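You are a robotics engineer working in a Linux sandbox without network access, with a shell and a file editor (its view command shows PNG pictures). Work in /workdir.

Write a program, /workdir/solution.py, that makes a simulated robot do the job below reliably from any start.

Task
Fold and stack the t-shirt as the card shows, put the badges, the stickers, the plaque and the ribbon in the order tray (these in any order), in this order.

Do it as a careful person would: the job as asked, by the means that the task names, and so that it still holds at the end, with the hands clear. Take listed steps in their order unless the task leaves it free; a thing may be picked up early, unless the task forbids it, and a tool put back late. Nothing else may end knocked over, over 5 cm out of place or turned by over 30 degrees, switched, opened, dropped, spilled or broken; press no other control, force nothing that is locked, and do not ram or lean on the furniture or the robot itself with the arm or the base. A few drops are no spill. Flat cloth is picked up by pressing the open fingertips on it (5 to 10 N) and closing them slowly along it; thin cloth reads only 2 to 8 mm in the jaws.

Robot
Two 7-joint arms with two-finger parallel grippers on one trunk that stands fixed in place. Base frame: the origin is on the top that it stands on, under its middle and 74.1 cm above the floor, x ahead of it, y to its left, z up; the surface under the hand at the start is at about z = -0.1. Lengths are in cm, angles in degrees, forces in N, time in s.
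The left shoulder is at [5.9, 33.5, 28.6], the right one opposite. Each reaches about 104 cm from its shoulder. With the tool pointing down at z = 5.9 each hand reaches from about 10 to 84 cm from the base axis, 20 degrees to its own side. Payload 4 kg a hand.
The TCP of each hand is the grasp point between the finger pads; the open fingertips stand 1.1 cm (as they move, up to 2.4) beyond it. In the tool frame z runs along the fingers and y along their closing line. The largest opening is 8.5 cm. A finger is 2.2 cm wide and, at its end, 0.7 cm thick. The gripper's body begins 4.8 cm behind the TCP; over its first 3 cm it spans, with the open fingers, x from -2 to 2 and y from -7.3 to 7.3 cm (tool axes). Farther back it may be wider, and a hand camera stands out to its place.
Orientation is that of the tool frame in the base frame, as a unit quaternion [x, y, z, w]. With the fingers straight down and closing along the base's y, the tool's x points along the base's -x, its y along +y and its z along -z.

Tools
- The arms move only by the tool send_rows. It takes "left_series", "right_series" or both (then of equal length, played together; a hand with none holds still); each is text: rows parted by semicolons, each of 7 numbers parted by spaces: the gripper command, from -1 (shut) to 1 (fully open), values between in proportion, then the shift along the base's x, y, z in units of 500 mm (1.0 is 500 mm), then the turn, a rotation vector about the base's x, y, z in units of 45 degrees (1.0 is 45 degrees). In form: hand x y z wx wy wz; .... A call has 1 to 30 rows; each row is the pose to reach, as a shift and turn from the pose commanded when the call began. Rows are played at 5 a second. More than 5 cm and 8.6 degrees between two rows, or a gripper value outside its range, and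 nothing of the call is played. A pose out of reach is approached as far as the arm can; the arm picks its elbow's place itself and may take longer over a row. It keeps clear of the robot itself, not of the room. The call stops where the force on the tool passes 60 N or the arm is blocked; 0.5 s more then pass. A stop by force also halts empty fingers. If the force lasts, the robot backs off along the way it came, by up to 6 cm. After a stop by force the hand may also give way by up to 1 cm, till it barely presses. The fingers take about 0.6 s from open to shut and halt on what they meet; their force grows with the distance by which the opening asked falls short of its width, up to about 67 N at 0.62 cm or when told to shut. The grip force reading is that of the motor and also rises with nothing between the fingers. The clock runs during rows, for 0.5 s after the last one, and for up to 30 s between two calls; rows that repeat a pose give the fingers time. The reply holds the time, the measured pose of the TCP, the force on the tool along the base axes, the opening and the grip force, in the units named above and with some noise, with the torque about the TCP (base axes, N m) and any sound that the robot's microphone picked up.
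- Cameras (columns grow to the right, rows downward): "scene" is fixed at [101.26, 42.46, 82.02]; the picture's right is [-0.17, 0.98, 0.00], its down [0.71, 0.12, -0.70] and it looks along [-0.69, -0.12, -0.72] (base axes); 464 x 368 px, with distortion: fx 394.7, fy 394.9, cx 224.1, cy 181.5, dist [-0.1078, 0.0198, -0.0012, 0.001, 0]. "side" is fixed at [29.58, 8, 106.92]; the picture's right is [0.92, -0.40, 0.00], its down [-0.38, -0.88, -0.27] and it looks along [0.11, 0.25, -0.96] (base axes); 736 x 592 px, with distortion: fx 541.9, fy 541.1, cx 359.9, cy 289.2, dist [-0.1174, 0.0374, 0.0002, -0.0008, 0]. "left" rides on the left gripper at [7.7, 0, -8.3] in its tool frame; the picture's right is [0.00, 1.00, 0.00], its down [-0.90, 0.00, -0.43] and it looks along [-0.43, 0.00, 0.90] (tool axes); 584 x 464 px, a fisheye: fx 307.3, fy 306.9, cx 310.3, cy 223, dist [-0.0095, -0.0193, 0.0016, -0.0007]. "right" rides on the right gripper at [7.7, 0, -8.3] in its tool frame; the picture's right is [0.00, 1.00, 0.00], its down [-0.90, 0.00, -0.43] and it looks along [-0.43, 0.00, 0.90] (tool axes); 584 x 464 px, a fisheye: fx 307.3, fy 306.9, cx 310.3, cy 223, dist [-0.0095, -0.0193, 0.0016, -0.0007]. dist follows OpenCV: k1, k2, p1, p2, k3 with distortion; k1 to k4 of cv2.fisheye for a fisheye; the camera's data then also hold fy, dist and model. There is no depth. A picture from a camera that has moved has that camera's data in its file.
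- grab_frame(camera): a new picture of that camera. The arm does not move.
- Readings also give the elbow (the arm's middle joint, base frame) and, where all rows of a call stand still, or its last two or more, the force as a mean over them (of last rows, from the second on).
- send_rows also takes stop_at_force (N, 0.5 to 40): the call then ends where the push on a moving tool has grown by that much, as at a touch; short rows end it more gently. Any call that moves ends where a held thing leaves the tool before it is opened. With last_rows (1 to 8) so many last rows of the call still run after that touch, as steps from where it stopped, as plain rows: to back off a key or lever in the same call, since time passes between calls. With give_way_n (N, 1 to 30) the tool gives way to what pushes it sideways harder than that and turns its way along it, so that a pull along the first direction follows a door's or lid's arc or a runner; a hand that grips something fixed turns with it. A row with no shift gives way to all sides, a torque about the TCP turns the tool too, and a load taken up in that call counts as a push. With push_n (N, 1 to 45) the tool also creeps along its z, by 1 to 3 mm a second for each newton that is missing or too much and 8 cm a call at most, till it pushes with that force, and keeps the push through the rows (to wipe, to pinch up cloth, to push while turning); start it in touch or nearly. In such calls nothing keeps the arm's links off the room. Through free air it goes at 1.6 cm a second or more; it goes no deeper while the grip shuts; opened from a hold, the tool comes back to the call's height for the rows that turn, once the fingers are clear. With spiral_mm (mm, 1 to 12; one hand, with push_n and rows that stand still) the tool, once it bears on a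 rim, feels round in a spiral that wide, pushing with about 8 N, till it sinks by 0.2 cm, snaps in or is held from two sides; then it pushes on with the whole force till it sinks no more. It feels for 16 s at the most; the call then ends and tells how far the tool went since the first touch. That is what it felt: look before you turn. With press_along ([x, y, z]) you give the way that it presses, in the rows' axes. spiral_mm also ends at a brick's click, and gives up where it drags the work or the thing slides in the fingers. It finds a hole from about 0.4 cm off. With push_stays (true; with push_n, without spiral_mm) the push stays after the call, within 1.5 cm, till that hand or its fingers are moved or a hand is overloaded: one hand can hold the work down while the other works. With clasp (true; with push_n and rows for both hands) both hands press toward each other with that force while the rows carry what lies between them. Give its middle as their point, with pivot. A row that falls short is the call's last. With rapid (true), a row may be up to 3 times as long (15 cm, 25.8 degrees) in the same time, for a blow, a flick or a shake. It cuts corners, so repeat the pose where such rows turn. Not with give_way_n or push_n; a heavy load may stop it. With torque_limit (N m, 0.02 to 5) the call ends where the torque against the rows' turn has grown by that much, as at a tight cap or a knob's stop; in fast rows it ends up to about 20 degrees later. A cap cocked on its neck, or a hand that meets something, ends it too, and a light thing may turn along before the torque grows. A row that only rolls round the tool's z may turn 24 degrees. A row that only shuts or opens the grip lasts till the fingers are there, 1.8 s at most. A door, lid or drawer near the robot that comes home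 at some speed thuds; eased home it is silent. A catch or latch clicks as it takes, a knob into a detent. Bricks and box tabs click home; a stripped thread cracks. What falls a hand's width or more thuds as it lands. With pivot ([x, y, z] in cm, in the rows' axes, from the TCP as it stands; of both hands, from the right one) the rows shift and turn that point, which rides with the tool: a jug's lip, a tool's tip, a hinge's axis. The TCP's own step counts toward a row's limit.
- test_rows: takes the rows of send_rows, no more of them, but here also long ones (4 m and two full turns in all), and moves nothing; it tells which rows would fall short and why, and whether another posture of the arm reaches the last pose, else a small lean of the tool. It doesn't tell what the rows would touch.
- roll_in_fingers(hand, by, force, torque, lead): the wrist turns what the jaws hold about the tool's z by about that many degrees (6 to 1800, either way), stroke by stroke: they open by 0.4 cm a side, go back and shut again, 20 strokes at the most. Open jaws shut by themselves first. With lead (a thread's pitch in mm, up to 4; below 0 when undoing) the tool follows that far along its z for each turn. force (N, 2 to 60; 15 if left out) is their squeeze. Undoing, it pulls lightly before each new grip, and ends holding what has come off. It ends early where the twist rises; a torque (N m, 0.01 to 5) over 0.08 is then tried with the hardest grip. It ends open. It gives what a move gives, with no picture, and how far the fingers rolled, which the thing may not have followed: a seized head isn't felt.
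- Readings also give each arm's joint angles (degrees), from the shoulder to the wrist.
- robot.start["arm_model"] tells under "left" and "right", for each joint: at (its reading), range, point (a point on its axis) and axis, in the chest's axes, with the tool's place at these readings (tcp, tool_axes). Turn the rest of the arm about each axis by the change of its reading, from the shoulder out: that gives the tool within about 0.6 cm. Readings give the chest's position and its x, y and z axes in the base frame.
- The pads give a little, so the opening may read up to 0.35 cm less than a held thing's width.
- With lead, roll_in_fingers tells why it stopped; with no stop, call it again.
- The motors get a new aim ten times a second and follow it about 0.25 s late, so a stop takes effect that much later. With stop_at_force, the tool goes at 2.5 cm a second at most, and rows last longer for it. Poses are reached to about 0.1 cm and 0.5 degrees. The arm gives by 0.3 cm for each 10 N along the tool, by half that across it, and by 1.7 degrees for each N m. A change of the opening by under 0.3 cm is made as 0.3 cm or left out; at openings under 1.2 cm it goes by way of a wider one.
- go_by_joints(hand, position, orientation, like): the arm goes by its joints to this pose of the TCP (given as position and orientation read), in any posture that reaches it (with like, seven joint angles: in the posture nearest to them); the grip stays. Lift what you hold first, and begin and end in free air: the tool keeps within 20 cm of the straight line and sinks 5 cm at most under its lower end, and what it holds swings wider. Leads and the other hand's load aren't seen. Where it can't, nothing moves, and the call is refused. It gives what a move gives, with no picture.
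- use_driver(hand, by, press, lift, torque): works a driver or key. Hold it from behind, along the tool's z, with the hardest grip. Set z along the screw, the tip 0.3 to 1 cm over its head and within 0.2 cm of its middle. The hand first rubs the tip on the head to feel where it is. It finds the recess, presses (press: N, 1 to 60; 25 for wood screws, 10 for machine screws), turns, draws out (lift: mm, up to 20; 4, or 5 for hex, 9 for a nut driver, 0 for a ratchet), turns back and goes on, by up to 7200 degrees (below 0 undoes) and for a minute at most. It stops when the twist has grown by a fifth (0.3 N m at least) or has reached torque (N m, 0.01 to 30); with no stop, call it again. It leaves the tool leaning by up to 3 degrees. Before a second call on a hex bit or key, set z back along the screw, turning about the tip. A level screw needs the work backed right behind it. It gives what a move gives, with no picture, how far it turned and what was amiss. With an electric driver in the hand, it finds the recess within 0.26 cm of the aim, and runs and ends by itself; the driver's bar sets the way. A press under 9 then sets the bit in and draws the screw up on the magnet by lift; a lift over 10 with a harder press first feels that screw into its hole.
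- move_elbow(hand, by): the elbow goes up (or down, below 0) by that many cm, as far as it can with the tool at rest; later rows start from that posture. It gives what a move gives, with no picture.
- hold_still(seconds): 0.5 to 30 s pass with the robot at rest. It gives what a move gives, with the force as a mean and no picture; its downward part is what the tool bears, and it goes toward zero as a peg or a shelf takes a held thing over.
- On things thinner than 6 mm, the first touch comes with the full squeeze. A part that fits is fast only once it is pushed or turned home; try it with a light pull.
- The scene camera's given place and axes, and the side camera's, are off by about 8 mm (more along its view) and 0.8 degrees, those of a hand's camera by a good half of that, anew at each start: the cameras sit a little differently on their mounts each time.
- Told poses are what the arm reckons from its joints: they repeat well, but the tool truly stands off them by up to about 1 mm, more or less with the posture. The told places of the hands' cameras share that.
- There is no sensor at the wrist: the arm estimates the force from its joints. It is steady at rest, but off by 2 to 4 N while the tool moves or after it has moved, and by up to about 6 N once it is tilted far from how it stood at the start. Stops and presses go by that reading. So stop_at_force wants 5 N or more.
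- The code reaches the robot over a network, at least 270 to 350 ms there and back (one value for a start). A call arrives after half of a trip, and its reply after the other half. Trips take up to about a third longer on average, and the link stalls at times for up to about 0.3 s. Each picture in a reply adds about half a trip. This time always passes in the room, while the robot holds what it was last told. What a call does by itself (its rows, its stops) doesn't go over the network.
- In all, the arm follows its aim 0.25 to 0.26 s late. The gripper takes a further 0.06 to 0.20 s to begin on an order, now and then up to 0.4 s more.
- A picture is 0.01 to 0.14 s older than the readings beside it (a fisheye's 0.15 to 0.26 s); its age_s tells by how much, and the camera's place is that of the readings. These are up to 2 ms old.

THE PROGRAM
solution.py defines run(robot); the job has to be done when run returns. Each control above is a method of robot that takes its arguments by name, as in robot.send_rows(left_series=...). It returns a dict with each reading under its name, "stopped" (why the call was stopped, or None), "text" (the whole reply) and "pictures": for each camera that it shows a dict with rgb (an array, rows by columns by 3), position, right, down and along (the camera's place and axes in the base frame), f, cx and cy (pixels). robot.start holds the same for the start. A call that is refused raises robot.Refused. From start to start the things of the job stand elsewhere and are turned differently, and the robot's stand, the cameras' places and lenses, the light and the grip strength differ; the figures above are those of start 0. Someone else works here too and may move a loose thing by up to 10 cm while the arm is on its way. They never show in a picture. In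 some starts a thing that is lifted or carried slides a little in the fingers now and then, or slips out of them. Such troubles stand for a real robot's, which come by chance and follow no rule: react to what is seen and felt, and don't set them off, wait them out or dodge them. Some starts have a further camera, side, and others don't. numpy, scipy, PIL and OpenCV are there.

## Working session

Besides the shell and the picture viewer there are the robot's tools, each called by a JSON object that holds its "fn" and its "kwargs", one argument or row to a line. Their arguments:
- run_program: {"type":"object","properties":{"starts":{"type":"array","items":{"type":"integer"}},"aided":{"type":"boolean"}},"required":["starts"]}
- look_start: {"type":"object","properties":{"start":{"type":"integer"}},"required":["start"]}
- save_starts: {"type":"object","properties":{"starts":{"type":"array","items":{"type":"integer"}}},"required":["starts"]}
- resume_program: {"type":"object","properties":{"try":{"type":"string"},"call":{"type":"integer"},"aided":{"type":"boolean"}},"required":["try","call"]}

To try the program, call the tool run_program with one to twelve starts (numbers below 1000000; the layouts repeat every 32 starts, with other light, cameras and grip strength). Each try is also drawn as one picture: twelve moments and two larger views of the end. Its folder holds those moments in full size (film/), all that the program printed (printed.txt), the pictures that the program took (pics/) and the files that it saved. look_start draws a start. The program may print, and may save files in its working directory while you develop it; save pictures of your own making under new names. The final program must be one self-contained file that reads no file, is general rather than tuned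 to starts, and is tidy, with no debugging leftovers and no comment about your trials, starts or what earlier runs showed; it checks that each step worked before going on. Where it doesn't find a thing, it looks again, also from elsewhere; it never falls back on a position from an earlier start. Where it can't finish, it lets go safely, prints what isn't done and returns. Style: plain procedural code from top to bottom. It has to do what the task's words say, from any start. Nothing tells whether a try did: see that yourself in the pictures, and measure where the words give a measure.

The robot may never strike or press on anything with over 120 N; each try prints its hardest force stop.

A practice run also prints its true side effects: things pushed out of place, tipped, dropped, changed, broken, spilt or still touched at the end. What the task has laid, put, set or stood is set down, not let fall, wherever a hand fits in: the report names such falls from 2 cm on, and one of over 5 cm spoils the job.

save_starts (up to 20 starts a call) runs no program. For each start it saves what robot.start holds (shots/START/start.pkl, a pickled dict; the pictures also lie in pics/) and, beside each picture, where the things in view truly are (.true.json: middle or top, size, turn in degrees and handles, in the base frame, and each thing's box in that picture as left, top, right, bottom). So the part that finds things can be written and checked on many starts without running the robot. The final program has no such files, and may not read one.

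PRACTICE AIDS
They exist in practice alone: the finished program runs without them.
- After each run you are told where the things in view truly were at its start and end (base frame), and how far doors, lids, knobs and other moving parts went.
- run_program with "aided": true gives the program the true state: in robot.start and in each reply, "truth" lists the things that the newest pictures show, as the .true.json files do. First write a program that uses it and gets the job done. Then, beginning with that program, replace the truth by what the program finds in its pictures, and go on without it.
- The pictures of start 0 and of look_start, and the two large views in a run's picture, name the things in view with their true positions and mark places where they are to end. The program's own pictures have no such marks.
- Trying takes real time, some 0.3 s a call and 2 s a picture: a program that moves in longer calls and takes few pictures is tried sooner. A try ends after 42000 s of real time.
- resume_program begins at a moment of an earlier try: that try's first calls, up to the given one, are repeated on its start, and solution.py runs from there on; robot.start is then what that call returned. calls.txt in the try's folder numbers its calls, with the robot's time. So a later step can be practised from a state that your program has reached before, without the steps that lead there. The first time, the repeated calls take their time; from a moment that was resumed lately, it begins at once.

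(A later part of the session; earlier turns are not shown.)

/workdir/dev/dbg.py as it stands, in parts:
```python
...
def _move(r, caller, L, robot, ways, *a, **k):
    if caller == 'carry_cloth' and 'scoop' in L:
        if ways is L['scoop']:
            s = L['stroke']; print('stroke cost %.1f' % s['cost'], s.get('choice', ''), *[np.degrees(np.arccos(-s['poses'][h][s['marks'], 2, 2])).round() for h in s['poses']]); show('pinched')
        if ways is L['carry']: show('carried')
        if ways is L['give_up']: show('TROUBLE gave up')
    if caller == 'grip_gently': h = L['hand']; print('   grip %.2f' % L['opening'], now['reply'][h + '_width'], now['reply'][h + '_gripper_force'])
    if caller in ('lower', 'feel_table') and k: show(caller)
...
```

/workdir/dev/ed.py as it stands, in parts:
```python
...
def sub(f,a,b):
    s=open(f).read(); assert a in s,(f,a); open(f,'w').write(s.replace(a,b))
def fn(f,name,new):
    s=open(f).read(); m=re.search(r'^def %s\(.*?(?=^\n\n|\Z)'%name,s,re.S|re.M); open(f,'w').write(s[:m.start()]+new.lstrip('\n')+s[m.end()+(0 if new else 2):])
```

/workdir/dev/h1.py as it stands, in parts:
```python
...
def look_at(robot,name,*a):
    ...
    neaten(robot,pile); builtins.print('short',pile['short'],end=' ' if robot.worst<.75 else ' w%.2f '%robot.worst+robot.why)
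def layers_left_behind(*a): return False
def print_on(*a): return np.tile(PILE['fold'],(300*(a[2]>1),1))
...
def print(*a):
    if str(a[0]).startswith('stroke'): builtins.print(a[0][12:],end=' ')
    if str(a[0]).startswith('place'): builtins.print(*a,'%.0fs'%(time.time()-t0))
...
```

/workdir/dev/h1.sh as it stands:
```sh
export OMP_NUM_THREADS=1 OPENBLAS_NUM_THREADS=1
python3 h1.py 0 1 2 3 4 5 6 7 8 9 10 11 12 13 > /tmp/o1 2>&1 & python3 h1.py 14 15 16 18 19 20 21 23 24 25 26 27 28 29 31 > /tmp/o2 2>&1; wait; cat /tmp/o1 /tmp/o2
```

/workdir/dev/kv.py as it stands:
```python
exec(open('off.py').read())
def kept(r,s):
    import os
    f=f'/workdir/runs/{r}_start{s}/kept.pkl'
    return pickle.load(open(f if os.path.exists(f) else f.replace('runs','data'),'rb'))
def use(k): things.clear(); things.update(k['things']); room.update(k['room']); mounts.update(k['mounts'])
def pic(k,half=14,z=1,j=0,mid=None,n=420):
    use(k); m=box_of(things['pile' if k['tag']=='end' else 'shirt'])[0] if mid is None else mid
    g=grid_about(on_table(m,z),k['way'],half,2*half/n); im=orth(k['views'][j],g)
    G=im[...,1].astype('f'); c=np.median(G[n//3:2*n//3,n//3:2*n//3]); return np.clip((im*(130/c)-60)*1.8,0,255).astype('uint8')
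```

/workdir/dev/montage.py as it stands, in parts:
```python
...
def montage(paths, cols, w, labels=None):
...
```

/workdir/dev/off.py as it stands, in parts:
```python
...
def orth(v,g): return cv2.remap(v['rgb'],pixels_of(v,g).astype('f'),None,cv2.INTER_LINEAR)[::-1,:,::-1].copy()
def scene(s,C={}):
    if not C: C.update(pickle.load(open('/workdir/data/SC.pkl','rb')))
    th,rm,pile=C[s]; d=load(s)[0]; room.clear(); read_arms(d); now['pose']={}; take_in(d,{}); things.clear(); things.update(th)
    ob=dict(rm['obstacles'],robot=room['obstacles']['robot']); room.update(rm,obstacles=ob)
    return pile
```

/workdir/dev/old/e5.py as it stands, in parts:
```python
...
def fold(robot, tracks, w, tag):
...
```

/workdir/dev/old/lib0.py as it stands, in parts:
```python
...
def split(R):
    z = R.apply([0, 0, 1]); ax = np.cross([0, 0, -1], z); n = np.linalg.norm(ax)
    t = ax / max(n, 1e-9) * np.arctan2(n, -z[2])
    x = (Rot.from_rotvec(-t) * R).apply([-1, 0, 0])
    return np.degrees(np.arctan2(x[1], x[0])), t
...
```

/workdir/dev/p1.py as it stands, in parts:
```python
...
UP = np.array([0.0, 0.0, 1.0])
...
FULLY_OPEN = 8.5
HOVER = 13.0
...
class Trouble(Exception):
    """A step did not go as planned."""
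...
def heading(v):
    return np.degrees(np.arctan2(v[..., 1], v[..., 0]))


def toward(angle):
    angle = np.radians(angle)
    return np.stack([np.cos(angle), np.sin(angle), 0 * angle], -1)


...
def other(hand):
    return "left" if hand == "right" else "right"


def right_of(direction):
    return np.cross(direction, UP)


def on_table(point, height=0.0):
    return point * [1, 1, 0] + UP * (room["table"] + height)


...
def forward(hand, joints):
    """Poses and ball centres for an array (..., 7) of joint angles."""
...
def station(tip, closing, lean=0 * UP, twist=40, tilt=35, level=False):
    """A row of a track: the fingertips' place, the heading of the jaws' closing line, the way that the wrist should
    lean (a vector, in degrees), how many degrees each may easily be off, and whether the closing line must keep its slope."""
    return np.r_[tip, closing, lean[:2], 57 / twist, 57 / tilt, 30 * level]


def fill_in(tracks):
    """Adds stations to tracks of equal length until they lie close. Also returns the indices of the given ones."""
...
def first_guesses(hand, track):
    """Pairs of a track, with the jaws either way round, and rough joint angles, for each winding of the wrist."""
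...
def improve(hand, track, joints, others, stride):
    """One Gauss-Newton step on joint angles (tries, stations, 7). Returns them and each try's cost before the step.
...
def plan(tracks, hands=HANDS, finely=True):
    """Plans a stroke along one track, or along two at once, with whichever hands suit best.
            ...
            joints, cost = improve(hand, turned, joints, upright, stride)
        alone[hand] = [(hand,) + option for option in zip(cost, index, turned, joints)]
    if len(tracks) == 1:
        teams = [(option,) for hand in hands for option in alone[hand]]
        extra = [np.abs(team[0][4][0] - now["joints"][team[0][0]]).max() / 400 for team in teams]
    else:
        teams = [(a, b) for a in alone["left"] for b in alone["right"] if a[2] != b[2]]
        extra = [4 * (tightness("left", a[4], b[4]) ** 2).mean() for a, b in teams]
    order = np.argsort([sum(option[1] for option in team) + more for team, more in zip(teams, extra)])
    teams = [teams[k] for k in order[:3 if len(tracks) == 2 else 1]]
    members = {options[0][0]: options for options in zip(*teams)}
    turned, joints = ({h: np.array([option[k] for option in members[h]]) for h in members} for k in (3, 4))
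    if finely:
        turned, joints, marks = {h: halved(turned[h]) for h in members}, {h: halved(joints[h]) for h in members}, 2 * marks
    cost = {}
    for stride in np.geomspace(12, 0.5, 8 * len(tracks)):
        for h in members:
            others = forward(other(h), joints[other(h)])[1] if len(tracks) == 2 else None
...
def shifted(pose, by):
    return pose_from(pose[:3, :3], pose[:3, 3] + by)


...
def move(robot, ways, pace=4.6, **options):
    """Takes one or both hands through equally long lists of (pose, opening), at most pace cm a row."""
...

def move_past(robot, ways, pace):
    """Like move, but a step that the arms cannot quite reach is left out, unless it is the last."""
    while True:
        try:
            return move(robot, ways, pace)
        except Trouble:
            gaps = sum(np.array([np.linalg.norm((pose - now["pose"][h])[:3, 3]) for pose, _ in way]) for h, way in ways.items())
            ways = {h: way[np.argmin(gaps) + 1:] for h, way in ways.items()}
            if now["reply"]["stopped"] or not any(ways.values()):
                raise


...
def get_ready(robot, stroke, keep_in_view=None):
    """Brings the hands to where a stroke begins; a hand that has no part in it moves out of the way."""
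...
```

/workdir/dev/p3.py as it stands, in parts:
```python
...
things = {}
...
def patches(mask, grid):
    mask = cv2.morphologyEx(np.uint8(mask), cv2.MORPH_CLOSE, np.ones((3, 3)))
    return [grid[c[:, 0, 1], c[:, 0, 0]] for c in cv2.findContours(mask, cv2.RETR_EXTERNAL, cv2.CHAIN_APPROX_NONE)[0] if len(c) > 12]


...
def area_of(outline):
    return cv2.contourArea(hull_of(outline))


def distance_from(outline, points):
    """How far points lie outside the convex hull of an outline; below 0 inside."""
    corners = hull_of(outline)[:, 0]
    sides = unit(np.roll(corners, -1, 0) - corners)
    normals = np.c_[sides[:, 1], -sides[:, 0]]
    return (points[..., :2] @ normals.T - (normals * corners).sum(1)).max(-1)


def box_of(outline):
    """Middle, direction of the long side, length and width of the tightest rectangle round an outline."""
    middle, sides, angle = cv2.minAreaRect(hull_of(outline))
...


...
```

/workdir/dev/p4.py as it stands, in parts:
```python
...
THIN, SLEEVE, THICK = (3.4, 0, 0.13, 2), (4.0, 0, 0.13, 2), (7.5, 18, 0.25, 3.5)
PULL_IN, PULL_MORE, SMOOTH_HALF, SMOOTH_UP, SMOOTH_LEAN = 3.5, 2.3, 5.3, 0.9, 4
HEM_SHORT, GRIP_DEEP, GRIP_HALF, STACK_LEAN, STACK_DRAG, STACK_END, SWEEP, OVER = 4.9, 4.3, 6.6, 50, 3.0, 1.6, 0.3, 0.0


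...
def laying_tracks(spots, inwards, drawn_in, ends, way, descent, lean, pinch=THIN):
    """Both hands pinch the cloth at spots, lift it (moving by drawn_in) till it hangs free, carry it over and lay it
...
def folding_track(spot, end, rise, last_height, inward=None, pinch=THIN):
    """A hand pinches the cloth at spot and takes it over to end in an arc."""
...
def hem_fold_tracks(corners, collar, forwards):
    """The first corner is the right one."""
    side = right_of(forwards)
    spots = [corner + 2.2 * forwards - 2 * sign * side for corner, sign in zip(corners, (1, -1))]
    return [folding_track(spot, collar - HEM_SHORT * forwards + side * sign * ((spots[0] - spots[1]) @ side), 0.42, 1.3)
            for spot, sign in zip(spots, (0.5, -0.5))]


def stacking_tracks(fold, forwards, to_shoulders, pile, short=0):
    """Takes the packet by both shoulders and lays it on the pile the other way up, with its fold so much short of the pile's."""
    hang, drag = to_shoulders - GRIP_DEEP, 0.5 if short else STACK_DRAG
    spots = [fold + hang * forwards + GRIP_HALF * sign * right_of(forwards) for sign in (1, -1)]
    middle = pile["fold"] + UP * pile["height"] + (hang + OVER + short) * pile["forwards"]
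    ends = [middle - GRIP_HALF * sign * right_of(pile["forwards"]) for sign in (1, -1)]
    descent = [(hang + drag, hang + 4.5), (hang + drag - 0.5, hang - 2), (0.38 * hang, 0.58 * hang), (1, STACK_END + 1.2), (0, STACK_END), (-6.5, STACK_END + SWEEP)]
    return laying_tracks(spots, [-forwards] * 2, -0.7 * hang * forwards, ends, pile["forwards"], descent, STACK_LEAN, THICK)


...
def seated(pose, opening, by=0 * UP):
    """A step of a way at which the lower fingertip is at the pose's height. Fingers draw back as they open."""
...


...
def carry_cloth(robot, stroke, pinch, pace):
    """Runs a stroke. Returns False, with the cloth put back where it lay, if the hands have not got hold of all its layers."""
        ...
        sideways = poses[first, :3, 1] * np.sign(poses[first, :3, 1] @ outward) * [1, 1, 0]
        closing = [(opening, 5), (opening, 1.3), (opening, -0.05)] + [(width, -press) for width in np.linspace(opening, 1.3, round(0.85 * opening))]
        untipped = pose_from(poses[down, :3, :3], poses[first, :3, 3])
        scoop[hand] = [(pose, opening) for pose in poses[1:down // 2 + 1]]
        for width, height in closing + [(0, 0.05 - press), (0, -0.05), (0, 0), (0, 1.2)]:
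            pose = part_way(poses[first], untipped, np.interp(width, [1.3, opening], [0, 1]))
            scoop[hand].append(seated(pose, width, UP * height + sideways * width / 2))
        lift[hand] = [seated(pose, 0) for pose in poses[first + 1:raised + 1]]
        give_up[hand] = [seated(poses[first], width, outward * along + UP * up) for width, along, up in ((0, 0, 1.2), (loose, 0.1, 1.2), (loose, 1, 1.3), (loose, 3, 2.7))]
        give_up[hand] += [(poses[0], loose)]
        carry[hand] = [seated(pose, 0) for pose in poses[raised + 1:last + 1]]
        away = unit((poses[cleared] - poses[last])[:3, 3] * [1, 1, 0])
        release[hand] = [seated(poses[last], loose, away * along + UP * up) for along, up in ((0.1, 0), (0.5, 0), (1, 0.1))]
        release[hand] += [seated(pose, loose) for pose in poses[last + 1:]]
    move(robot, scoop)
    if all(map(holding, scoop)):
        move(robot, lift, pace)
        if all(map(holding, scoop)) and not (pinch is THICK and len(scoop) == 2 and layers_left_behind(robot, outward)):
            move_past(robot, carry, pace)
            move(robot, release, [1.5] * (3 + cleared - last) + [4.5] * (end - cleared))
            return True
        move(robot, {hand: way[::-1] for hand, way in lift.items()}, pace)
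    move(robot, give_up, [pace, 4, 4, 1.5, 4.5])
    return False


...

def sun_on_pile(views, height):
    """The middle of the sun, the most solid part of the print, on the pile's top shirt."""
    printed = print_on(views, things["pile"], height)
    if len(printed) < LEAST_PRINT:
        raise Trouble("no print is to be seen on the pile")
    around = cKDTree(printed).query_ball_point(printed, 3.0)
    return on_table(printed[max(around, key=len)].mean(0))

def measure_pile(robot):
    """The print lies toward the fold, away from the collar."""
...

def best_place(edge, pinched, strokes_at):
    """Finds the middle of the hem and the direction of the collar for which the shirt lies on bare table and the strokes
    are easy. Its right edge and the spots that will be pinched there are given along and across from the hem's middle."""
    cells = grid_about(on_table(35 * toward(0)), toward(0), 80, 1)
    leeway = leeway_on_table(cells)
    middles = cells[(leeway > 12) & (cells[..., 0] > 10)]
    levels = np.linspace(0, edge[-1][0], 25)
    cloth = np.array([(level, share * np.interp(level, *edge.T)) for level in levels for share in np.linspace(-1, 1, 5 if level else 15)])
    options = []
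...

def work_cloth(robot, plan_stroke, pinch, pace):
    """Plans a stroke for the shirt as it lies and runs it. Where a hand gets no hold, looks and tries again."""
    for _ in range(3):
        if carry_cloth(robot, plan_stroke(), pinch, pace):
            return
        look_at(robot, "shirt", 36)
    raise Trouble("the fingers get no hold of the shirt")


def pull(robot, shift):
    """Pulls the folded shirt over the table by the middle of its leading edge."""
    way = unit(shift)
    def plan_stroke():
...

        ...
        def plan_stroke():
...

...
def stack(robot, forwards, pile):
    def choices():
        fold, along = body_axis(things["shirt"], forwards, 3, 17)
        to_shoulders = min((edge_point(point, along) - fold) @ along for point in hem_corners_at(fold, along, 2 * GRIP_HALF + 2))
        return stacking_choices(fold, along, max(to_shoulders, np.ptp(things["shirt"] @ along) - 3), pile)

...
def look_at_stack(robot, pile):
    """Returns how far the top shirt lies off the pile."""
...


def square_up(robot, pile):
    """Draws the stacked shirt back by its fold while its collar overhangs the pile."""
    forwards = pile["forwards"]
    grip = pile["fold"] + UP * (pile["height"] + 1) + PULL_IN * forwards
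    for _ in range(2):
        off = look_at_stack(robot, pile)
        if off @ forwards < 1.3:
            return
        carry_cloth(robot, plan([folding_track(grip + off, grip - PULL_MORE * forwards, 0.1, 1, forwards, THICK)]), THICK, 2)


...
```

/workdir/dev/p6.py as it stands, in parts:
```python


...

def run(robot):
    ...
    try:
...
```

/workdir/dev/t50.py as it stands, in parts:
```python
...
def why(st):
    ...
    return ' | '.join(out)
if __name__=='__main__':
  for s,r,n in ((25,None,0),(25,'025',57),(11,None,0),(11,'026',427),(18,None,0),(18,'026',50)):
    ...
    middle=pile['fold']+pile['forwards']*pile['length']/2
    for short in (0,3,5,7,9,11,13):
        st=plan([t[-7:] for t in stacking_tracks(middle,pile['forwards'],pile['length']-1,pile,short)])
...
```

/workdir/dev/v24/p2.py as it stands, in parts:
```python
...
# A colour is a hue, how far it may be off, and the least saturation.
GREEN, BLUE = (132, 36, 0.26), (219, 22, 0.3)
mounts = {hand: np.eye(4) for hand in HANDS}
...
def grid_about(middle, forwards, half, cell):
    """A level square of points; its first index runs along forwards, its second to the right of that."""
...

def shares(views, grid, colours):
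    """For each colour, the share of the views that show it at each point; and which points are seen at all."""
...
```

```bash
cd /workdir/dev; export OMP_NUM_THREADS=1; cat > t51.py <<'E'
__name__='x'
exec(open('t50.py').read())
pile=scene(25); middle=pile['fold']+pile['forwards']*pile['length']/2
for short in (5,7,9):
    tracks,marks=fill_in([t[-7:] for t in stacking_tracks(middle,pile['forwards'],pile['length']-1,pile,short)])
    hand='left'
    guesses = [(k,) + guess for k, track in enumerate(tracks) for guess in first_guesses(hand, track)]
    index, turned, joints = (np.array(column) for column in zip(*guesses))
    upright = forward(other(hand), np.zeros(7))[1]
    print(short,index,tracks[0][:,:3].round().tolist())
    for stride in np.geomspace(12, 5, 14):
        joints, cost = improve(hand, turned, joints, upright, stride); print('   ',cost)
    for k in np.where(index==0)[0]: print(joints[k].round())
E
python3 t51.py
```

```text
5 [0 0 1 1] [[0.0, -46.0, 24.0], [1.0, -46.0, 18.0], [11.0, -46.0, 13.0], [16.0, -45.0, 6.0], [17.0, -45.0, 5.0], [24.0, -45.0, 5.0], [18.0, -45.0, 17.0]]
    [31439.1 31436.7 30745.6 30744.4]
    [6086.7 6086.1 6212.8 6287.8]
    [4296.2 4446.7 2581.2 4112. ]
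    [3403.4 3316.1  443.9 2695.9]
    [2831.1 2933.8   28.5 1640.2]
    [2316.9 2411.9   15.4  969.7]
    [1842.  1778.9    6.4  452.7]
    [1413.4 1628.2    6.4  113. ]
    [1029.5 1212.6    6.4    7.2]
    [ 936.4 1097.6    6.4    6.4]
    [ 815.8 1054.7    6.4    6.4]
    [675.  885.9   6.4   6.4]
    [541.4 812.5   6.4   6.4]
    [418.  750.1   6.4   6.4]
[[ 64. 101. -55.  20. -58.  84.   3.]
 [ 58.  95. -51.  25. -44.  79.  58.]
 [ 65.  70. -22.  33. -21.  67.  24.]
 [ 63.  75. -20.  33. -21.  64.  22.]
 [ 63.  75. -19.  32. -21.  63.  22.]
 [ 60.  74. -17.  32. -19.  62.  24.]
 [ 65.  63. -15.  33. -17.  67.  17.]]
[[  61.   97.  -52.   14.  -51.   88. -165.]
 [  66.   90.  -39.    6.  -36.   89. -164.]
 [  64.   72.  -25.   32.  -21.   68. -158.]
 [  62.   75.  -22.   32.  -19.   64. -159.]
 [  62.   76.  -21.   32.  -19.   63. -158.]
 [  60.   74.  -19.   32.  -17.   62. -157.]
 [  64.   64.  -18.   33.  -15.   67. -162.]]
7 [0 0 1 1] [[2.0, -46.0, 24.0], [3.0, -46.0, 18.0], [13.0, -46.0, 13.0], [18.0, -45.0, 6.0], [19.0, -45.0, 5.0], [26.0, -45.0, 5.0], [20.0, -45.0, 17.0]]
    [28909.7 28907.4 28478.3 28477.3]
    [5032.  5031.5 5176.4 5237.7]
    [3572.2 3587.5 2124.1 3153.5]
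    [2609.  2598.   259.5 1826.9]
    [2168.6 2198.3   11.7 1083.7]
    [1739.8 1792.9    9.1  520.4]
    [1343.9  917.4    6.6  143.8]
    [997.9 541.2   6.6   7.8]
    [679.3 330.3   6.6   6.6]
    [452.6 355.2   6.6   6.6]
    [363.8 271.6   6.6   6.6]
    [289.2 215.1   6.6   6.6]
    [217.3 226.9   6.6   6.6]
    [156.7 192.8   6.6   6.6]
[[ 62.  98. -53.  20. -56.  84.   3.]
 [ 57.  95. -51.  26. -44.  78.  63.]
 [ 64.  69. -21.  34. -21.  67.  28.]
 [ 62.  75. -19.  32. -21.  64.  24.]
 [ 62.  75. -18.  32. -21.  63.  24.]
 [ 60.  74. -15.  32. -18.  61.  25.]
 [ 66.  62. -13.  33. -16.  67.  17.]]
[[  64.   92.  -49.    7.  -41.   89. -166.]
 [  63.   89.  -42.   10.  -33.   86. -163.]
 [  65.   69.  -25.   33.  -15.   67. -162.]
 [  61.   75.  -24.   32.  -15.   63. -159.]
 [  60.   76.  -24.   32.  -15.   62. -158.]
 [  58.   74.  -21.   32.  -12.   61. -157.]
 [  64.   63.  -20.   33.  -10.   66. -161.]]
9 [0 0 1 1] [[4.0, -46.0, 24.0], [5.0, -46.0, 18.0], [15.0, -45.0, 13.0], [20.0, -45.0, 6.0], [21.0, -45.0, 5.0], [28.0, -45.0, 5.0], [22.0, -45.0, 17.0]]
    [26503.1 26501.  26334.8 26334. ]
    [4086.7 4086.3 4243.6 4291.7]
    [2823.4 2840.  1572.1 2293. ]
    [1905.7 1991.7  110.1 1168. ]
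    [1480.9 1609.9    6.9  493.5]
    [1113.2 1183.3    6.9  142.8]
    [790.1 453.8   6.9   8.9]
    [545.  436.3   6.9   6.9]
    [374.2 344.9   6.9   6.9]
    [188.4 299.8   6.9   6.9]
    [112.7 277.9   6.9   6.9]
    [ 66.3 278.4   6.9   6.9]
    [ 36.4 239.5   6.9   6.9]
    [ 19.3 228.7   6.9   6.9]
[[ 59.  94. -49.  26. -54.  81.   6.]
 [ 56.  93. -49.  31. -47.  75.  47.]
 [ 64.  68. -19.  34. -20.  66.  26.]
 [ 61.  74. -18.  32. -21.  64.  24.]
 [ 61.  75. -17.  32. -21.  63.  25.]
 [ 59.  74. -15.  32. -19.  61.  26.]
 [ 63.  63. -14.  33. -17.  67.  20.]]
[[  59.   98.  -58.   16.  -47.   85. -154.]
 [  61.   86.  -43.   18.  -32.   81. -161.]
 [  65.   68.  -23.   33.  -11.   66. -162.]
 [  60.   75.  -24.   32.  -14.   63. -159.]
 [  59.   76.  -24.   32.  -14.   62. -158.]
 [  57.   74.  -22.   32.  -11.   60. -156.]
 [  61.   64.  -21.   33.  -10.   66. -161.]]
```

```bash
cd /workdir/dev; export OMP_NUM_THREADS=1; ls ../runs/026_start36 ../runs/026_start36/film; tail -8 ../runs/026_start36/calls.txt | cut -c1-200; cat > t52.py <<'E'
exec(open('kv.py').read())
K=kept('026',36); scene(4); k=K[3]; use(k)
ims=[]
for j in range(4):
    m=on_table(np.array([16,-24,0.]),.6); g=grid_about(m,k['way'],13,26/450); im=orth(k['views'][j],g)
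    for p in things['shirt'][::3]: cv2.circle(im,(int(((p-m)@right_of(k['way'])+13)/26*450),int((13-(p-m)@k['way'])/26*450)),0,(255,255,255),-1)
    for p in np.array([[22.4,-26.9,0],[9.7,-22.4,0]]): cv2.circle(im,(int(((p-m)@right_of(k['way'])+13)/26*450),int((13-(p-m)@k['way'])/26*450)),4,(0,0,255),-1)
    ims.append(im)
ims+=[cv2.imread(f) for f in sorted(glob.glob('../runs/026_start36/film/*'))[-2:]]
cv2.imwrite('a.png',montage(ims,3,450,['']*6))
E
python3 t52.py
```

```text
../runs/026_start36:
calls.txt
film
film.png
k00_lay1.png
k01_lay2.png
k02_side.png
k03_side.png
kept.pkl
log.txt
pics
printed.txt
solution.py

../runs/026_start36/film:
00_0s.png
01_20s.png
02_41s.png
03_90s.png
04_117s.png
05_143s.png
06_161s.png
07_197s.png
08_239s.png
09_284s.png
10_335s.png
11_390s.png
125 346.2 s grab_frame
126 348.6 s send_rows
127 365.1 s go_by_joints
128 367.4 s go_by_joints
129 381.1 s go_by_joints
130 385.6 s send_rows
131 387.8 s send_rows
132 390.0 s send_rows
```

View /workdir/dev/a.png

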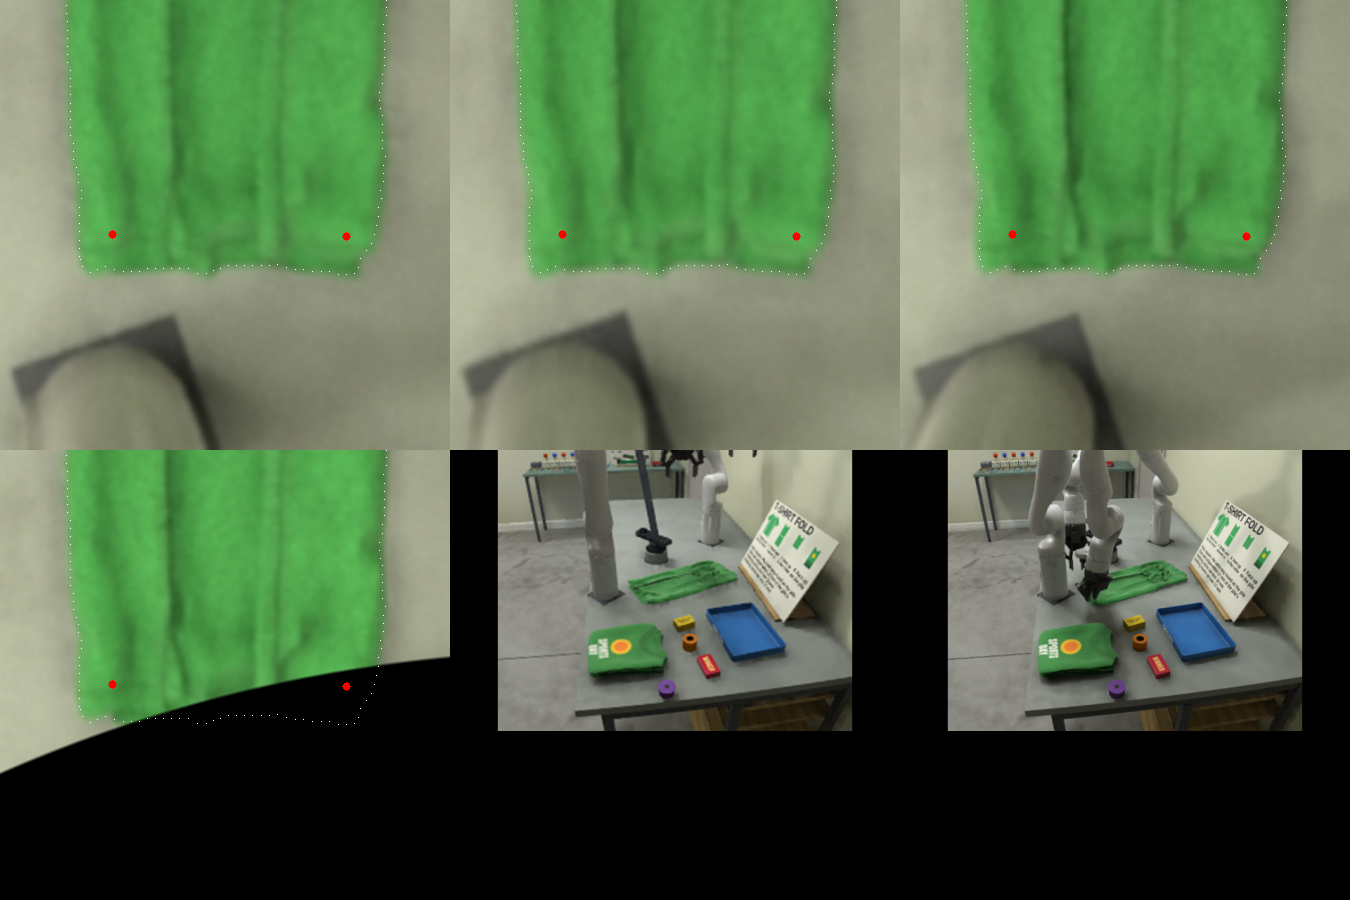

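```bash
cd /workdir/dev; export OMP_NUM_THREADS=1; cat > t53.py <<'E'
exec(open('kv.py').read())
# first look on the pile, all starts
r=sys.argv[1]; ims=[];L=[]; scene(4)
for s in sys.argv[2:]:
    E=[k for k in kept(r,s) if k['tag']=='end']
    for k in E[:2]:
        use(k); p=k['pile']; ims.append(pic(k,15,6,0,p['fold']+13*p['forwards'],300)); L.append(s)
cv2.imwrite('a.png',montage(ims,6,300,L))
E
python3 t53.py 026 50 44 59 37 38 47
```

```text
(no output)
```

View /workdir/dev/a.png

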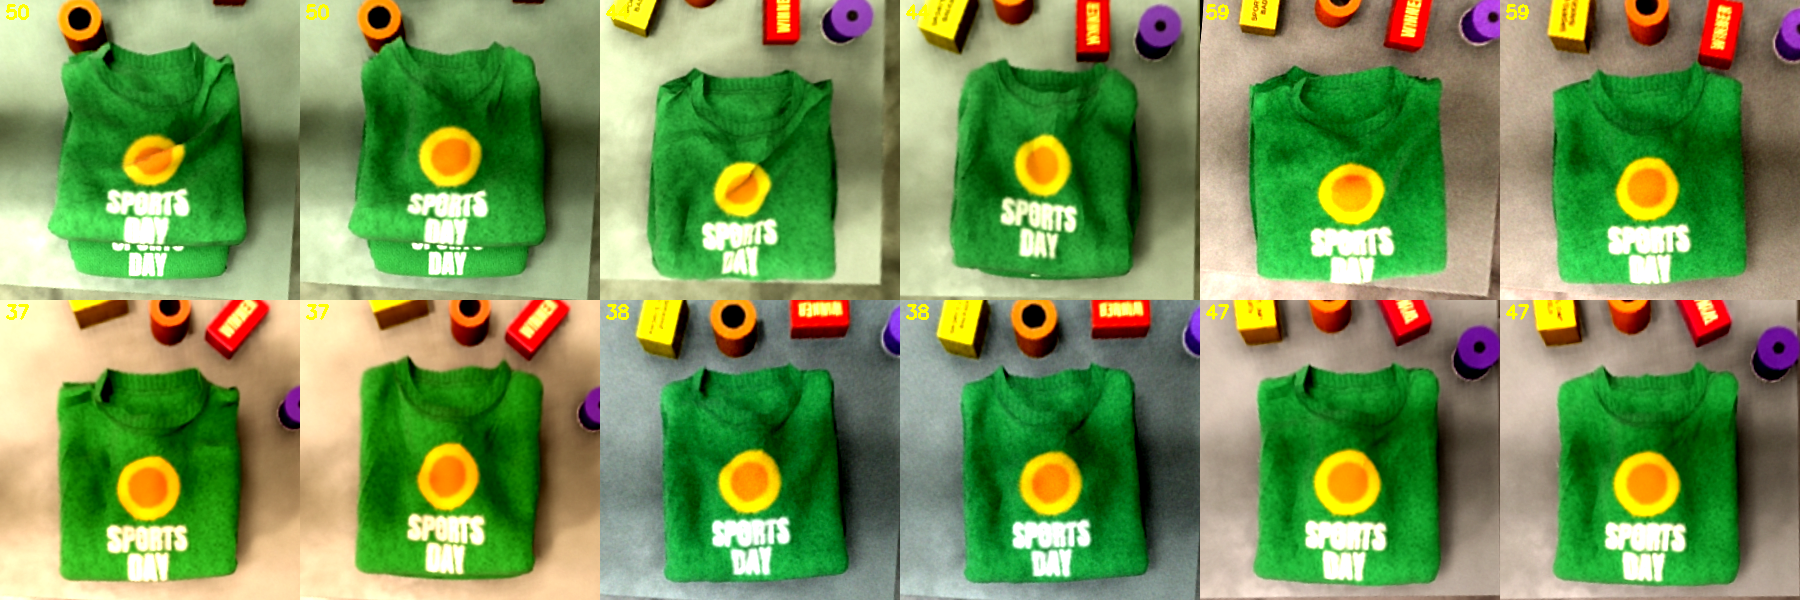

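```bash
cd /workdir/dev; export OMP_NUM_THREADS=1; sed -i 's/E\[:2\]/E[:int(os.environ.get("N",2))]/; s/^r=sys/import os; r=sys/; s/montage(ims,6/montage(ims,int(os.environ.get("C",6))/' t53.py; N=4 C=4 python3 t53.py 026 427 56; grep -c . ../runs/026_start427/calls.txt; tail -32 ../runs/026_start427/calls.txt | grep -v grab | tr '\n' ';'
```

```text
175
144 437.7 s send_rows;145 439.2 s send_rows;146 445.8 s go_by_joints;148 449.5 s send_rows;150 453.3 s send_rows;152 457.0 s send_rows;154 463.2 s go_by_joints;155 470.7 s send_rows;156 472.3 s send_rows;157 477.2 s go_by_joints;159 480.9 s send_rows;161 484.6 s send_rows;163 488.4 s send_rows;165 497.3 s go_by_joints;166 504.1 s send_rows;167 510.3 s send_rows;168 516.9 s go_by_joints;170 520.6 s send_rows;172 524.3 s send_rows;174 528.2 s send_rows;
```

View /workdir/dev/a.png

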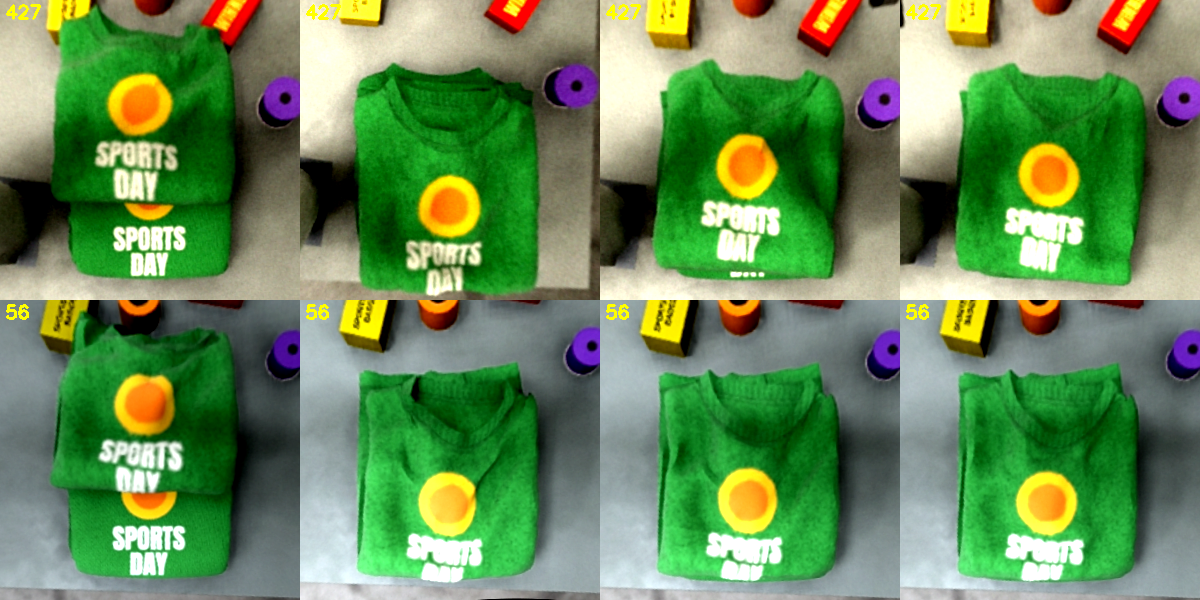

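```bash
cd /workdir/dev; export OMP_NUM_THREADS=1; mkdir -p v26; cp p?.py dbg.py v26/; cat ed.py; cat > x.py <<'E'
from ed import *
sub('p1.py','''    order = np.argsort([sum(option[1] for option in team) + more for team, more in zip(teams, extra)])
''','''    order = np.argsort([sum(min(option[1], 15 + np.log1p(option[1])) for option in team) + more for team, more in zip(teams, extra)])
''')
f='p4.py'
sub(f,'''PULL_IN, PULL_MORE, SMOOTH_HALF, SMOOTH_UP, SMOOTH_LEAN = 3.5, 2.3, 5.3, 0.9, 4
HEM_SHORT, GRIP_DEEP, GRIP_HALF, STACK_LEAN, STACK_DRAG, STACK_END, SWEEP, OVER = 4.9, 4.3, 6.6, 50, 3.0, 1.6, 0.3, 0.0
''','''# Where the folded shirt is held: so far in from its shoulders and so far to either side of its middle.
GRIP_DEPTH, GRIP_ASIDE = 4.1, 6.6
''')
sub(f,'collar - HEM_SHORT * forwards','collar - 4.9 * forwards')
fn(f,'stacking_tracks','''def stacking_tracks(fold, forwards, to_shoulders, pile, short=0):
    """Takes the packet by both shoulders and lays it on the pile the other way up, with its fold so much short of the pile's."""
    hang, drag = to_shoulders - GRIP_DEPTH, 0.5 if short else 3
    spots = [fold + hang * forwards + GRIP_ASIDE * sign * right_of(forwards) for sign in (1, -1)]
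    middle = pile["fold"] + UP * pile["height"] + (hang + short) * pile["forwards"]
    ends = [middle - GRIP_ASIDE * sign * right_of(pile["forwards"]) for sign in (1, -1)]
    descent = [(hang + drag, hang + 4.5), (hang + drag - 0.5, hang - 2), (0.38 * hang, 0.58 * hang), (1, 2.8), (0, 1.6), (-6.5, 1.9)]
    return laying_tracks(spots, [-forwards] * 2, -0.7 * hang * forwards, ends, pile["forwards"], descent, 50, THICK)
''')
sub(f,'2 * GRIP_HALF + 2','2 * GRIP_ASIDE + 2')
sub(f,'''        give_up[hand] = [seated(poses[first], width, outward * along + UP * up) for width, along, up in ((0, 0, 1.2), (loose, 0.1, 1.2), (loose, 1, 1.3), (loose, 3, 2.7))]
        give_up[hand] += [(poses[0], loose)]
''','''        give_up[hand] = [seated(poses[first], width, outward * along + UP * up)
                         for width, along, up in ((0, 0, 1.2), (loose, 0.1, 1.2), (loose, 1, 1.3), (loose, 2.5, 2.7))]
        give_up[hand] += [(poses[down // 2], loose), (poses[0], loose)]
''')
sub(f,'''    move(robot, scoop)
''','''    move_past(robot, scoop)
''')
sub(f,'''    move(robot, give_up, [pace, 4, 4, 1.5, 4.5])
''','''    move_past(robot, give_up, 2)
''')
sub('p1.py','def move_past(robot, ways, pace):','def move_past(robot, ways, pace=4.6):')
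fn(f,'sun_on_pile','''def sun_on_pile(views, height):
    """The middle of the sun that is printed on the pile's top shirt."""
    grid = grid_about(on_table(things["pile"].mean(0), height), toward(0), 18, 0.15)
    (share,), _ = shares(views, grid, [SUNNY])
    sun = max(patches((share > 0.5) & (distance_from(things["pile"], grid) < -2), grid), key=area_of, default=None)
    if sun is None or area_of(sun) < 8:
        raise Trouble("no print is to be seen on the pile")
    return box_of(sun)[0]
''')
sub('p2.py','GREEN, BLUE = (132, 36, 0.26), (219, 22, 0.3)','GREEN, BLUE, SUNNY = (132, 36, 0.26), (219, 22, 0.3), (40, 32, 0.35)')
fn(f,'work_cloth','''def work_cloth(robot, plan_stroke, pinch, pace):
    """Plans a stroke for the shirt as it lies and runs it. Where a hand gets no hold, looks and tries again farther in."""
    for farther_in in (0.6, 1.2, 0):
        if carry_cloth(robot, plan_stroke(), pinch, pace):
            return
        look_at(robot, "shirt", 36)
        middle, lengthwise, length, width = box_of(things["shirt"])
        axes = np.array([lengthwise, right_of(lengthwise)])
        things["shirt"] = things["shirt"] - 2 * farther_in * ((things["shirt"] - middle) @ axes.T / [length, width]) @ axes
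    raise Trouble("the fingers get no hold of the shirt")
''')
s=open(f).read(); s=s[:s.index('def square_up')]+'''def draw_back(robot, pile, off):
    """Draws the stacked shirt back by its fold. The hand goes farther than the shirt has to, since the cloth gives."""
    forwards = pile["forwards"]
    grip = pile["fold"] + UP * (pile["height"] + 1) + 3.5 * forwards
    carry_cloth(robot, plan([folding_track(grip + off, grip - 2.3 * forwards, 0.1, 1, forwards, THICK)]), THICK, 2)


def press_on_stack(robot, pile, spots, openings):
    """Presses the fingertips on the stacked shirt. The finger nearer the fold holds the spot while the other moves.
    The jaws answer later than the arm, so they are given a head start."""
    forwards = pile["forwards"]
    spots = pile["fold"] + np.array(spots) @ [forwards, right_of(forwards)]
    tips = [on_table(spots[0], HOVER + 1)] + [spot + UP * (pile["height"] + up) for spot in spots for up in (6.3, 0.45, 6.3)]
    stroke = plan([[station(tip, heading(forwards), -5 * forwards, 10, 25, True) for tip in tips + [tips[-1] + 4 * UP]]], finely=False)
    get_ready(robot, stroke)
    (hand, poses), = stroke["poses"].items()
    way = [(poses[0], openings[0])] * 3
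    for above, down, after in poses[stroke["marks"][1:-1]].reshape(-1, 3, 4, 4):
        steps = [(above, openings[0]), (shifted(down, 2 * UP), openings[0])] + [(down, opening) for opening in openings] + [(after, openings[-1])]
        way += [seated(pose, opening, forwards * max(opening - 1, openings[0]) / 2) for pose, opening in steps]
    move(robot, {hand: way + [(poses[-1], FULLY_OPEN)]}, 3)


def neaten(robot, pile):
    """Draws the stacked shirt back if it overhangs, strokes its shoulders smooth and pats it down.
    Returns whether it ends face up and within the pile's edges."""
    off = look_at_stack(robot, pile)
    for _ in range(2):
        if off @ pile["forwards"] > 1.5:
            draw_back(robot, pile, off)
        press_on_stack(robot, pile, [(pile["length"] - 8, aside) for aside in (5.3, -5.3)], np.linspace(1.3, FULLY_OPEN, 13))
        press_on_stack(robot, pile, [(along, aside) for aside in (-5.5, 0, 5.5) for along in (7.7, 3.3)], [FULLY_OPEN] * 2)
        off = look_at_stack(robot, pile)
        if off @ pile["forwards"] < 2:
            break
    return np.linalg.norm(off) < 2.5 and distance_from(pile["outline"], things["pile"]).max() < 2.5
'''
import re
s=re.sub(r'\n+def ',r'\n\n\ndef ',s)
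open(f,'w').write(s)
sub('dbg.py',"if caller == 'carry_cloth' and 'scoop' in L:","if caller == 'move_past': L = sys._getframe(3).f_locals\n    if 'scoop' in L:")
E
python3 x.py; cat > t54.py <<'E'
exec(open('kv.py').read())
scene(4)
def full(v):
    rgb=cv2.GaussianBlur(v['rgb'].astype('f'),(0,0),.7)
    for dull in (0.33, 0.2):
        plain = (v["clear"] > 0) & (cv2.cvtColor(rgb, cv2.COLOR_RGB2HSV)[..., 1] < dull)
        rgb *= 128 / np.median(np.r_[rgb[plain], [[128] * 3]], axis=0)
    return dict(v,hsv=cv2.cvtColor(rgb, cv2.COLOR_RGB2HSV))
if __name__=='__main__':
  for d in sorted(glob.glob('/workdir/data/02[56]_start*')):
    r,s=d.split('/')[-1].split('_start')
    try: K=kept(r,s)
    except FileNotFoundError: continue
    print(r,s,end=' ')
    for k in K:
        if k['tag']=='end':
            use(k); p=k['pile']; V=[full(v) for v in k['views']]
            grid = grid_about(on_table(things["pile"].mean(0), 6.7), toward(0), 18, 0.15); sh=shares(V,grid,[SUNNY])[0][0]
            try: print((sun_on_pile(V,6.7)-p['sun'])@np.array([p['forwards'],right_of(p['forwards'])]).T,[round(area_of(q)) for q in patches((sh>.5)&(distance_from(things["pile"], grid) < -2),grid)],end=' ')
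            except Trouble as e: print(e,end=' ')
    print()
E
python3 t54.py
```

```text
import re
def sub(f,a,b):
    s=open(f).read(); assert a in s,(f,a); open(f,'w').write(s.replace(a,b))
def fn(f,name,new):
    s=open(f).read(); m=re.search(r'^def %s\(.*?(?=^\n\n|\Z)'%name,s,re.S|re.M); open(f,'w').write(s[:m.start()]+new.lstrip('\n')+s[m.end()+(0 if new else 2):])
025 35 Traceback (most recent call last):
  File "/workdir/dev/t54.py", line 19, in <module>
    try: print((sun_on_pile(V,6.7)-p['sun'])@np.array([p['forwards'],right_of(p['forwards'])]).T,[round(area_of(q)) for q in patches((sh>.5)&(distance_from(things["pile"], grid) < -2),grid)],end=' ')
                                   ~^^^^^^^
KeyError: 'sun'
```

```bash
cd /workdir/dev; export OMP_NUM_THREADS=1; diff <(grep -o '^def [a-z_]*' v26/p4.py) <(grep -o '^def [a-z_]*' p4.py)
```

```text
16d15
< def measure_pile
40c39
< def square_up
---
> def draw_back
42,43d40
< def smooth_shoulders
< def pat_down
```

```bash
cd /workdir/dev; export OMP_NUM_THREADS=1; python3 - <<'E'
o=open('v26/p4.py').read(); m=o[o.index('def measure_pile'):o.index('def best_place')]
s=open('p4.py').read().replace('def best_place',m+'def best_place'); open('p4.py','w').write(s)
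E
sed -i "s/-p\['sun'\])/-p['fold']-9.25*p['forwards'])/" t54.py; python3 t54.py
```

```text
025 35 [-0.6 -0.1] [28] 
025 36 [-0.1  0.3] [30] 
025 37 [7.1 0. ] [29, 2] [0. 0.] [25] [-1.2  0.2] [25] [-1.   0.2] [25] 
025 39 [-0.7  0.6] [28] 
025 427 [ 6.8 -0.1] [27, 1] [1.4 0.4] [28] [0.1 0.4] [28] 
025 44 [-0.9 -1.1] [27] 
025 47 [ 5.1 -0.1] [28] [0.1 0.2] [27] [0.2 0. ] [26] 
025 50 
025 57 [10.3 -1.1] [28, 12] [-1.  -0.4] [25] 
025 58 [-1.3 -0.5] [27] [-1.4 -0.7] [23] 
025 62 [-0.4  0. ] [27] 
026 34 [5.9 0.1] [27] [-1.5  0.4] [24] [-0.9  0.5] [25] [-1.3  0.3] [24] 
026 36 
026 37 [-0.3 -0.1] [28] [ 0.8 -0.1] [28] [ 0.5 -0. ] [27] 
026 38 [0.3 0.1] [28] [0.2 0.3] [29] [-0.1  0.2] [25] 
026 427 [ 7.8 -0.9] [29, 1] [-1.8 -0.3] [28] [ 1.8 -0.3] [28] [ 1.  -0.1] [28] 
026 44 [-0.1 -1. ] [22] [ 2.  -0.7] [24] [ 1.6 -0.7] [24] 
026 47 [ 0.  -0.2] [30] [ 0.  -0.2] [30] [-0.3 -0.3] [28] 
026 50 [2.5 0.3] [22] [2.9 0.1] [27] [ 2.9 -0. ] [27] 
026 51 [ 7.2 -0.8] [30, 2] [-1.7  0.1] [26] [-1.4  0.1] [28] [-1.5 -0.2] [27] 
026 56 [ 7.8 -0.5] [28, 6] [-1.8 -0.2] [26] [-1.6 -0.1] [27] [-1.5 -0.2] [27] 
026 59 [-0.4 -0. ] [27] [-0.3 -0.2] [29] [-0.4 -0.2] [27] 
```

```bash
cd /workdir/dev; export OMP_NUM_THREADS=1; sed -i "s/^def layers_left_behind(\*a): return False/&\ndef sun_on_pile(*a): return PILE['fold']/" h1.py; sed -i 's/for short in (0,3,5,7,9,11,13)/for short in (0,3,5,7,9)/' t50.py; python3 t50.py | cut -c1-60 | head -12; bash h1.sh | cut -c1-200
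```

```text
25 0 [ -3.9 -53.1  -0.5] 3.0 [  6. -33.   0.]
   0 620.4 {'left': 0, 'right': 1} l 1.19 at 0/12 ball 15 ob
   3 25.6 {'left': 0, 'right': 1} l 0.84 at 0/12 ball 15 obs
   5 20.2 {'left': 0, 'right': 1} l 0.72 at 0/12 ball 15 obs
   7 12.2 {'left': 0, 'right': 1} l 0.53 at 0/12 ball 15 obs
   9 6.6 {'left': 0, 'right': 1} l 0.33 at 0/12 ball 15 obs 
25 57 [ -4.1 -53.1  -0.5] 3.0 [  6. -33.   0.]
   0 1528.3 {'left': 0, 'right': 1} l 1.98 at 1/12 ball 19 o
   3 282.7 {'left': 0, 'right': 1} l 1.04 at 0/12 ball 15 ob
   5 19.4 {'left': 0, 'right': 1} l 0.72 at 0/12 ball 15 obs
   7 12.6 {'left': 0, 'right': 1} l 0.54 at 0/12 ball 15 obs
   9 6.9 {'left': 0, 'right': 1} l 0.33 at 0/12 ball 15 obs 
== 0 4.1 | 0.9 | 1.1 | 1.8 | 6.8 | 1.0 | short 0 321.5
== 1 0.1 | 1.1 | 6.7 | 4.9 | 4.2 | 0.0 | PULL 4.6 | short 0 319.8
== 2 3.5 | 1.0 | 1.4 | 6.1 | 1.2 | 1.4 | short 0 300.3
== 3 0.7 | 4.3 | 5.8 | 2.0 | 11.6 | 0.0 | PULL 2.0 | short 0 355.8
== 4 0.3 | 5.4 | 4.0 | 1.6 | 14.5 | 0.0 | PULL 2.3 | short 0 338.5
== 5 0.7 | 1.0 | 1.7 | 9.9 | 3.0 | 1.0 | short 0 318.4
== 6 0.1 | 1.1 | 3.2 | 5.3 | 0.9 | 6.3 | short 0 316.9
== 7 1.3 | 1.4 | 6.2 | 2.6 | 11.8 | 0.0 | PULL 2.1 | short 0 357.3
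== 8 4.0 w0.80 l row 5/12 ball 14 tip [ 27.1 -27.1   9.7] obs [ 35.6 -29.7  17.3   2.7] q[71. 49. -0. 67.  2. 58. 42.]
0.9 | 0.0 | 2.7 | 0.0 | PULL 3.1 | 0.0 | PULL 7.3 | short 0 365.5
== 9 7.7 | 3.7 | 1.7 | 1.7 | 16.8 | 0.0 | PULL 2.5 | short 0 333.4
== 10 0.1 | 0.3 | 0.0 | 1.3 | 1.5 | 0.0 | PULL 3.1 | short 0 327.8
== 11 0.2 | 1.0 | 1.8 | 0.2 | 1.0 | 6.0 | 4.1 | short 7 307.1
== 12 0.7 | 0.8 | 2.7 | 5.2 | 22.7 | 0.0 | PULL 2.2 | short 0 327.4
== 13 4.5 | 8.0 w0.80 r row 5/12 ball 12 tip [ 32.1 -28.6  -0.5] obs [ 35.  -29.6   2.1   0.9] q[  8.  33.  -1. 138.  -1.  11. 146.]
1.8 | 1.5 | 8.8 | 0.0 | PULL 2.0 | short 0 337.6
== 14 3.5 | 1.2 | 7.4 | 1.5 | 4.2 | 0.0 | PULL 1.3 | short 0 313.7
== 15 0.1 | 1.1 | 2.8 | 0.0 | 1.4 | 0.0 | PULL 1.6 | short 0 336.5
== 16 3.6 | 1.2 | 5.8 | 0.2 | 0.9 | 2.0 | short 0 287.3
== 18 0.9 | 0.1 | 0.1 | 0.0 | 0.9 | 0.0 | PULL 6.1 | 0.1 | short 3 334.2
== 19 0.6 | 0.4 | 6.6 | 0.1 | 0.9 | 3.8 | short 0 290.3
== 20 3.4 | 0.4 | 2.2 | 0.6 | 2.9 | 2.0 | short 0 306.5
== 21 0.6 | 0.8 | 4.6 | 0.1 | 0.8 | 0.0 | PULL 3.5 | short 0 328.6
== 23 1.6 | 1.1 | 4.7 | 0.1 | 3.6 | 0.0 | PULL 4.5 | short 0 332.7
== 24 0.2 | 0.3 | 2.6 | 0.4 | 1.3 | 2.3 | short 0 303.4
== 25 0.4 | 1.3 | 3.2 | 0.0 | 9.8 w0.78 l row 3/13 ball 11 tip [ 4.4 -6.5  4.7] obs [  9.1 -24.7  41.4   4.9] q[104.  43.  19.  96. -14.  62.  13.]
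11.4 | 2.4 | short 9 326.1
== 26 1.5 | 0.4 | 1.2 | 0.0 | 0.0 | PULL 2.6 | 0.0 | PULL 2.2 | short 0 355.2
== 27 0.3 | 1.1 | 4.6 | 12.4 | 2.5 | 0.0 | PULL 1.4 | short 0 330.0
== 28 2.1 | 4.5 | 7.3 | 2.6 | 12.1 | 0.0 | PULL 2.6 | short 0 359.5
== 29 0.1 | 0.4 | 1.8 | 0.3 | 1.9 | 1.5 | short 0 304.7
== 31 0.1 | 1.1 | 4.2 | 2.0 | 1.5 | 0.0 | PULL 2.1 | short 0 339.0
```

```bash
cd /workdir/dev; bash mk.sh p1.py p2.py p3.py p4.py p5.py p6.py dbg.py; cat mk.sh; python3 -m pyflakes ../solution.py 2>&1 | head; df -h /workdir | tail -1
```

```text
#!/bin/bash
cd /workdir/dev; cat "$@" > ../solution.py; python3 -m py_compile ../solution.py
python3.13: No module named pyflakes
/dev/vda        252G   12G   71G  14% /
```

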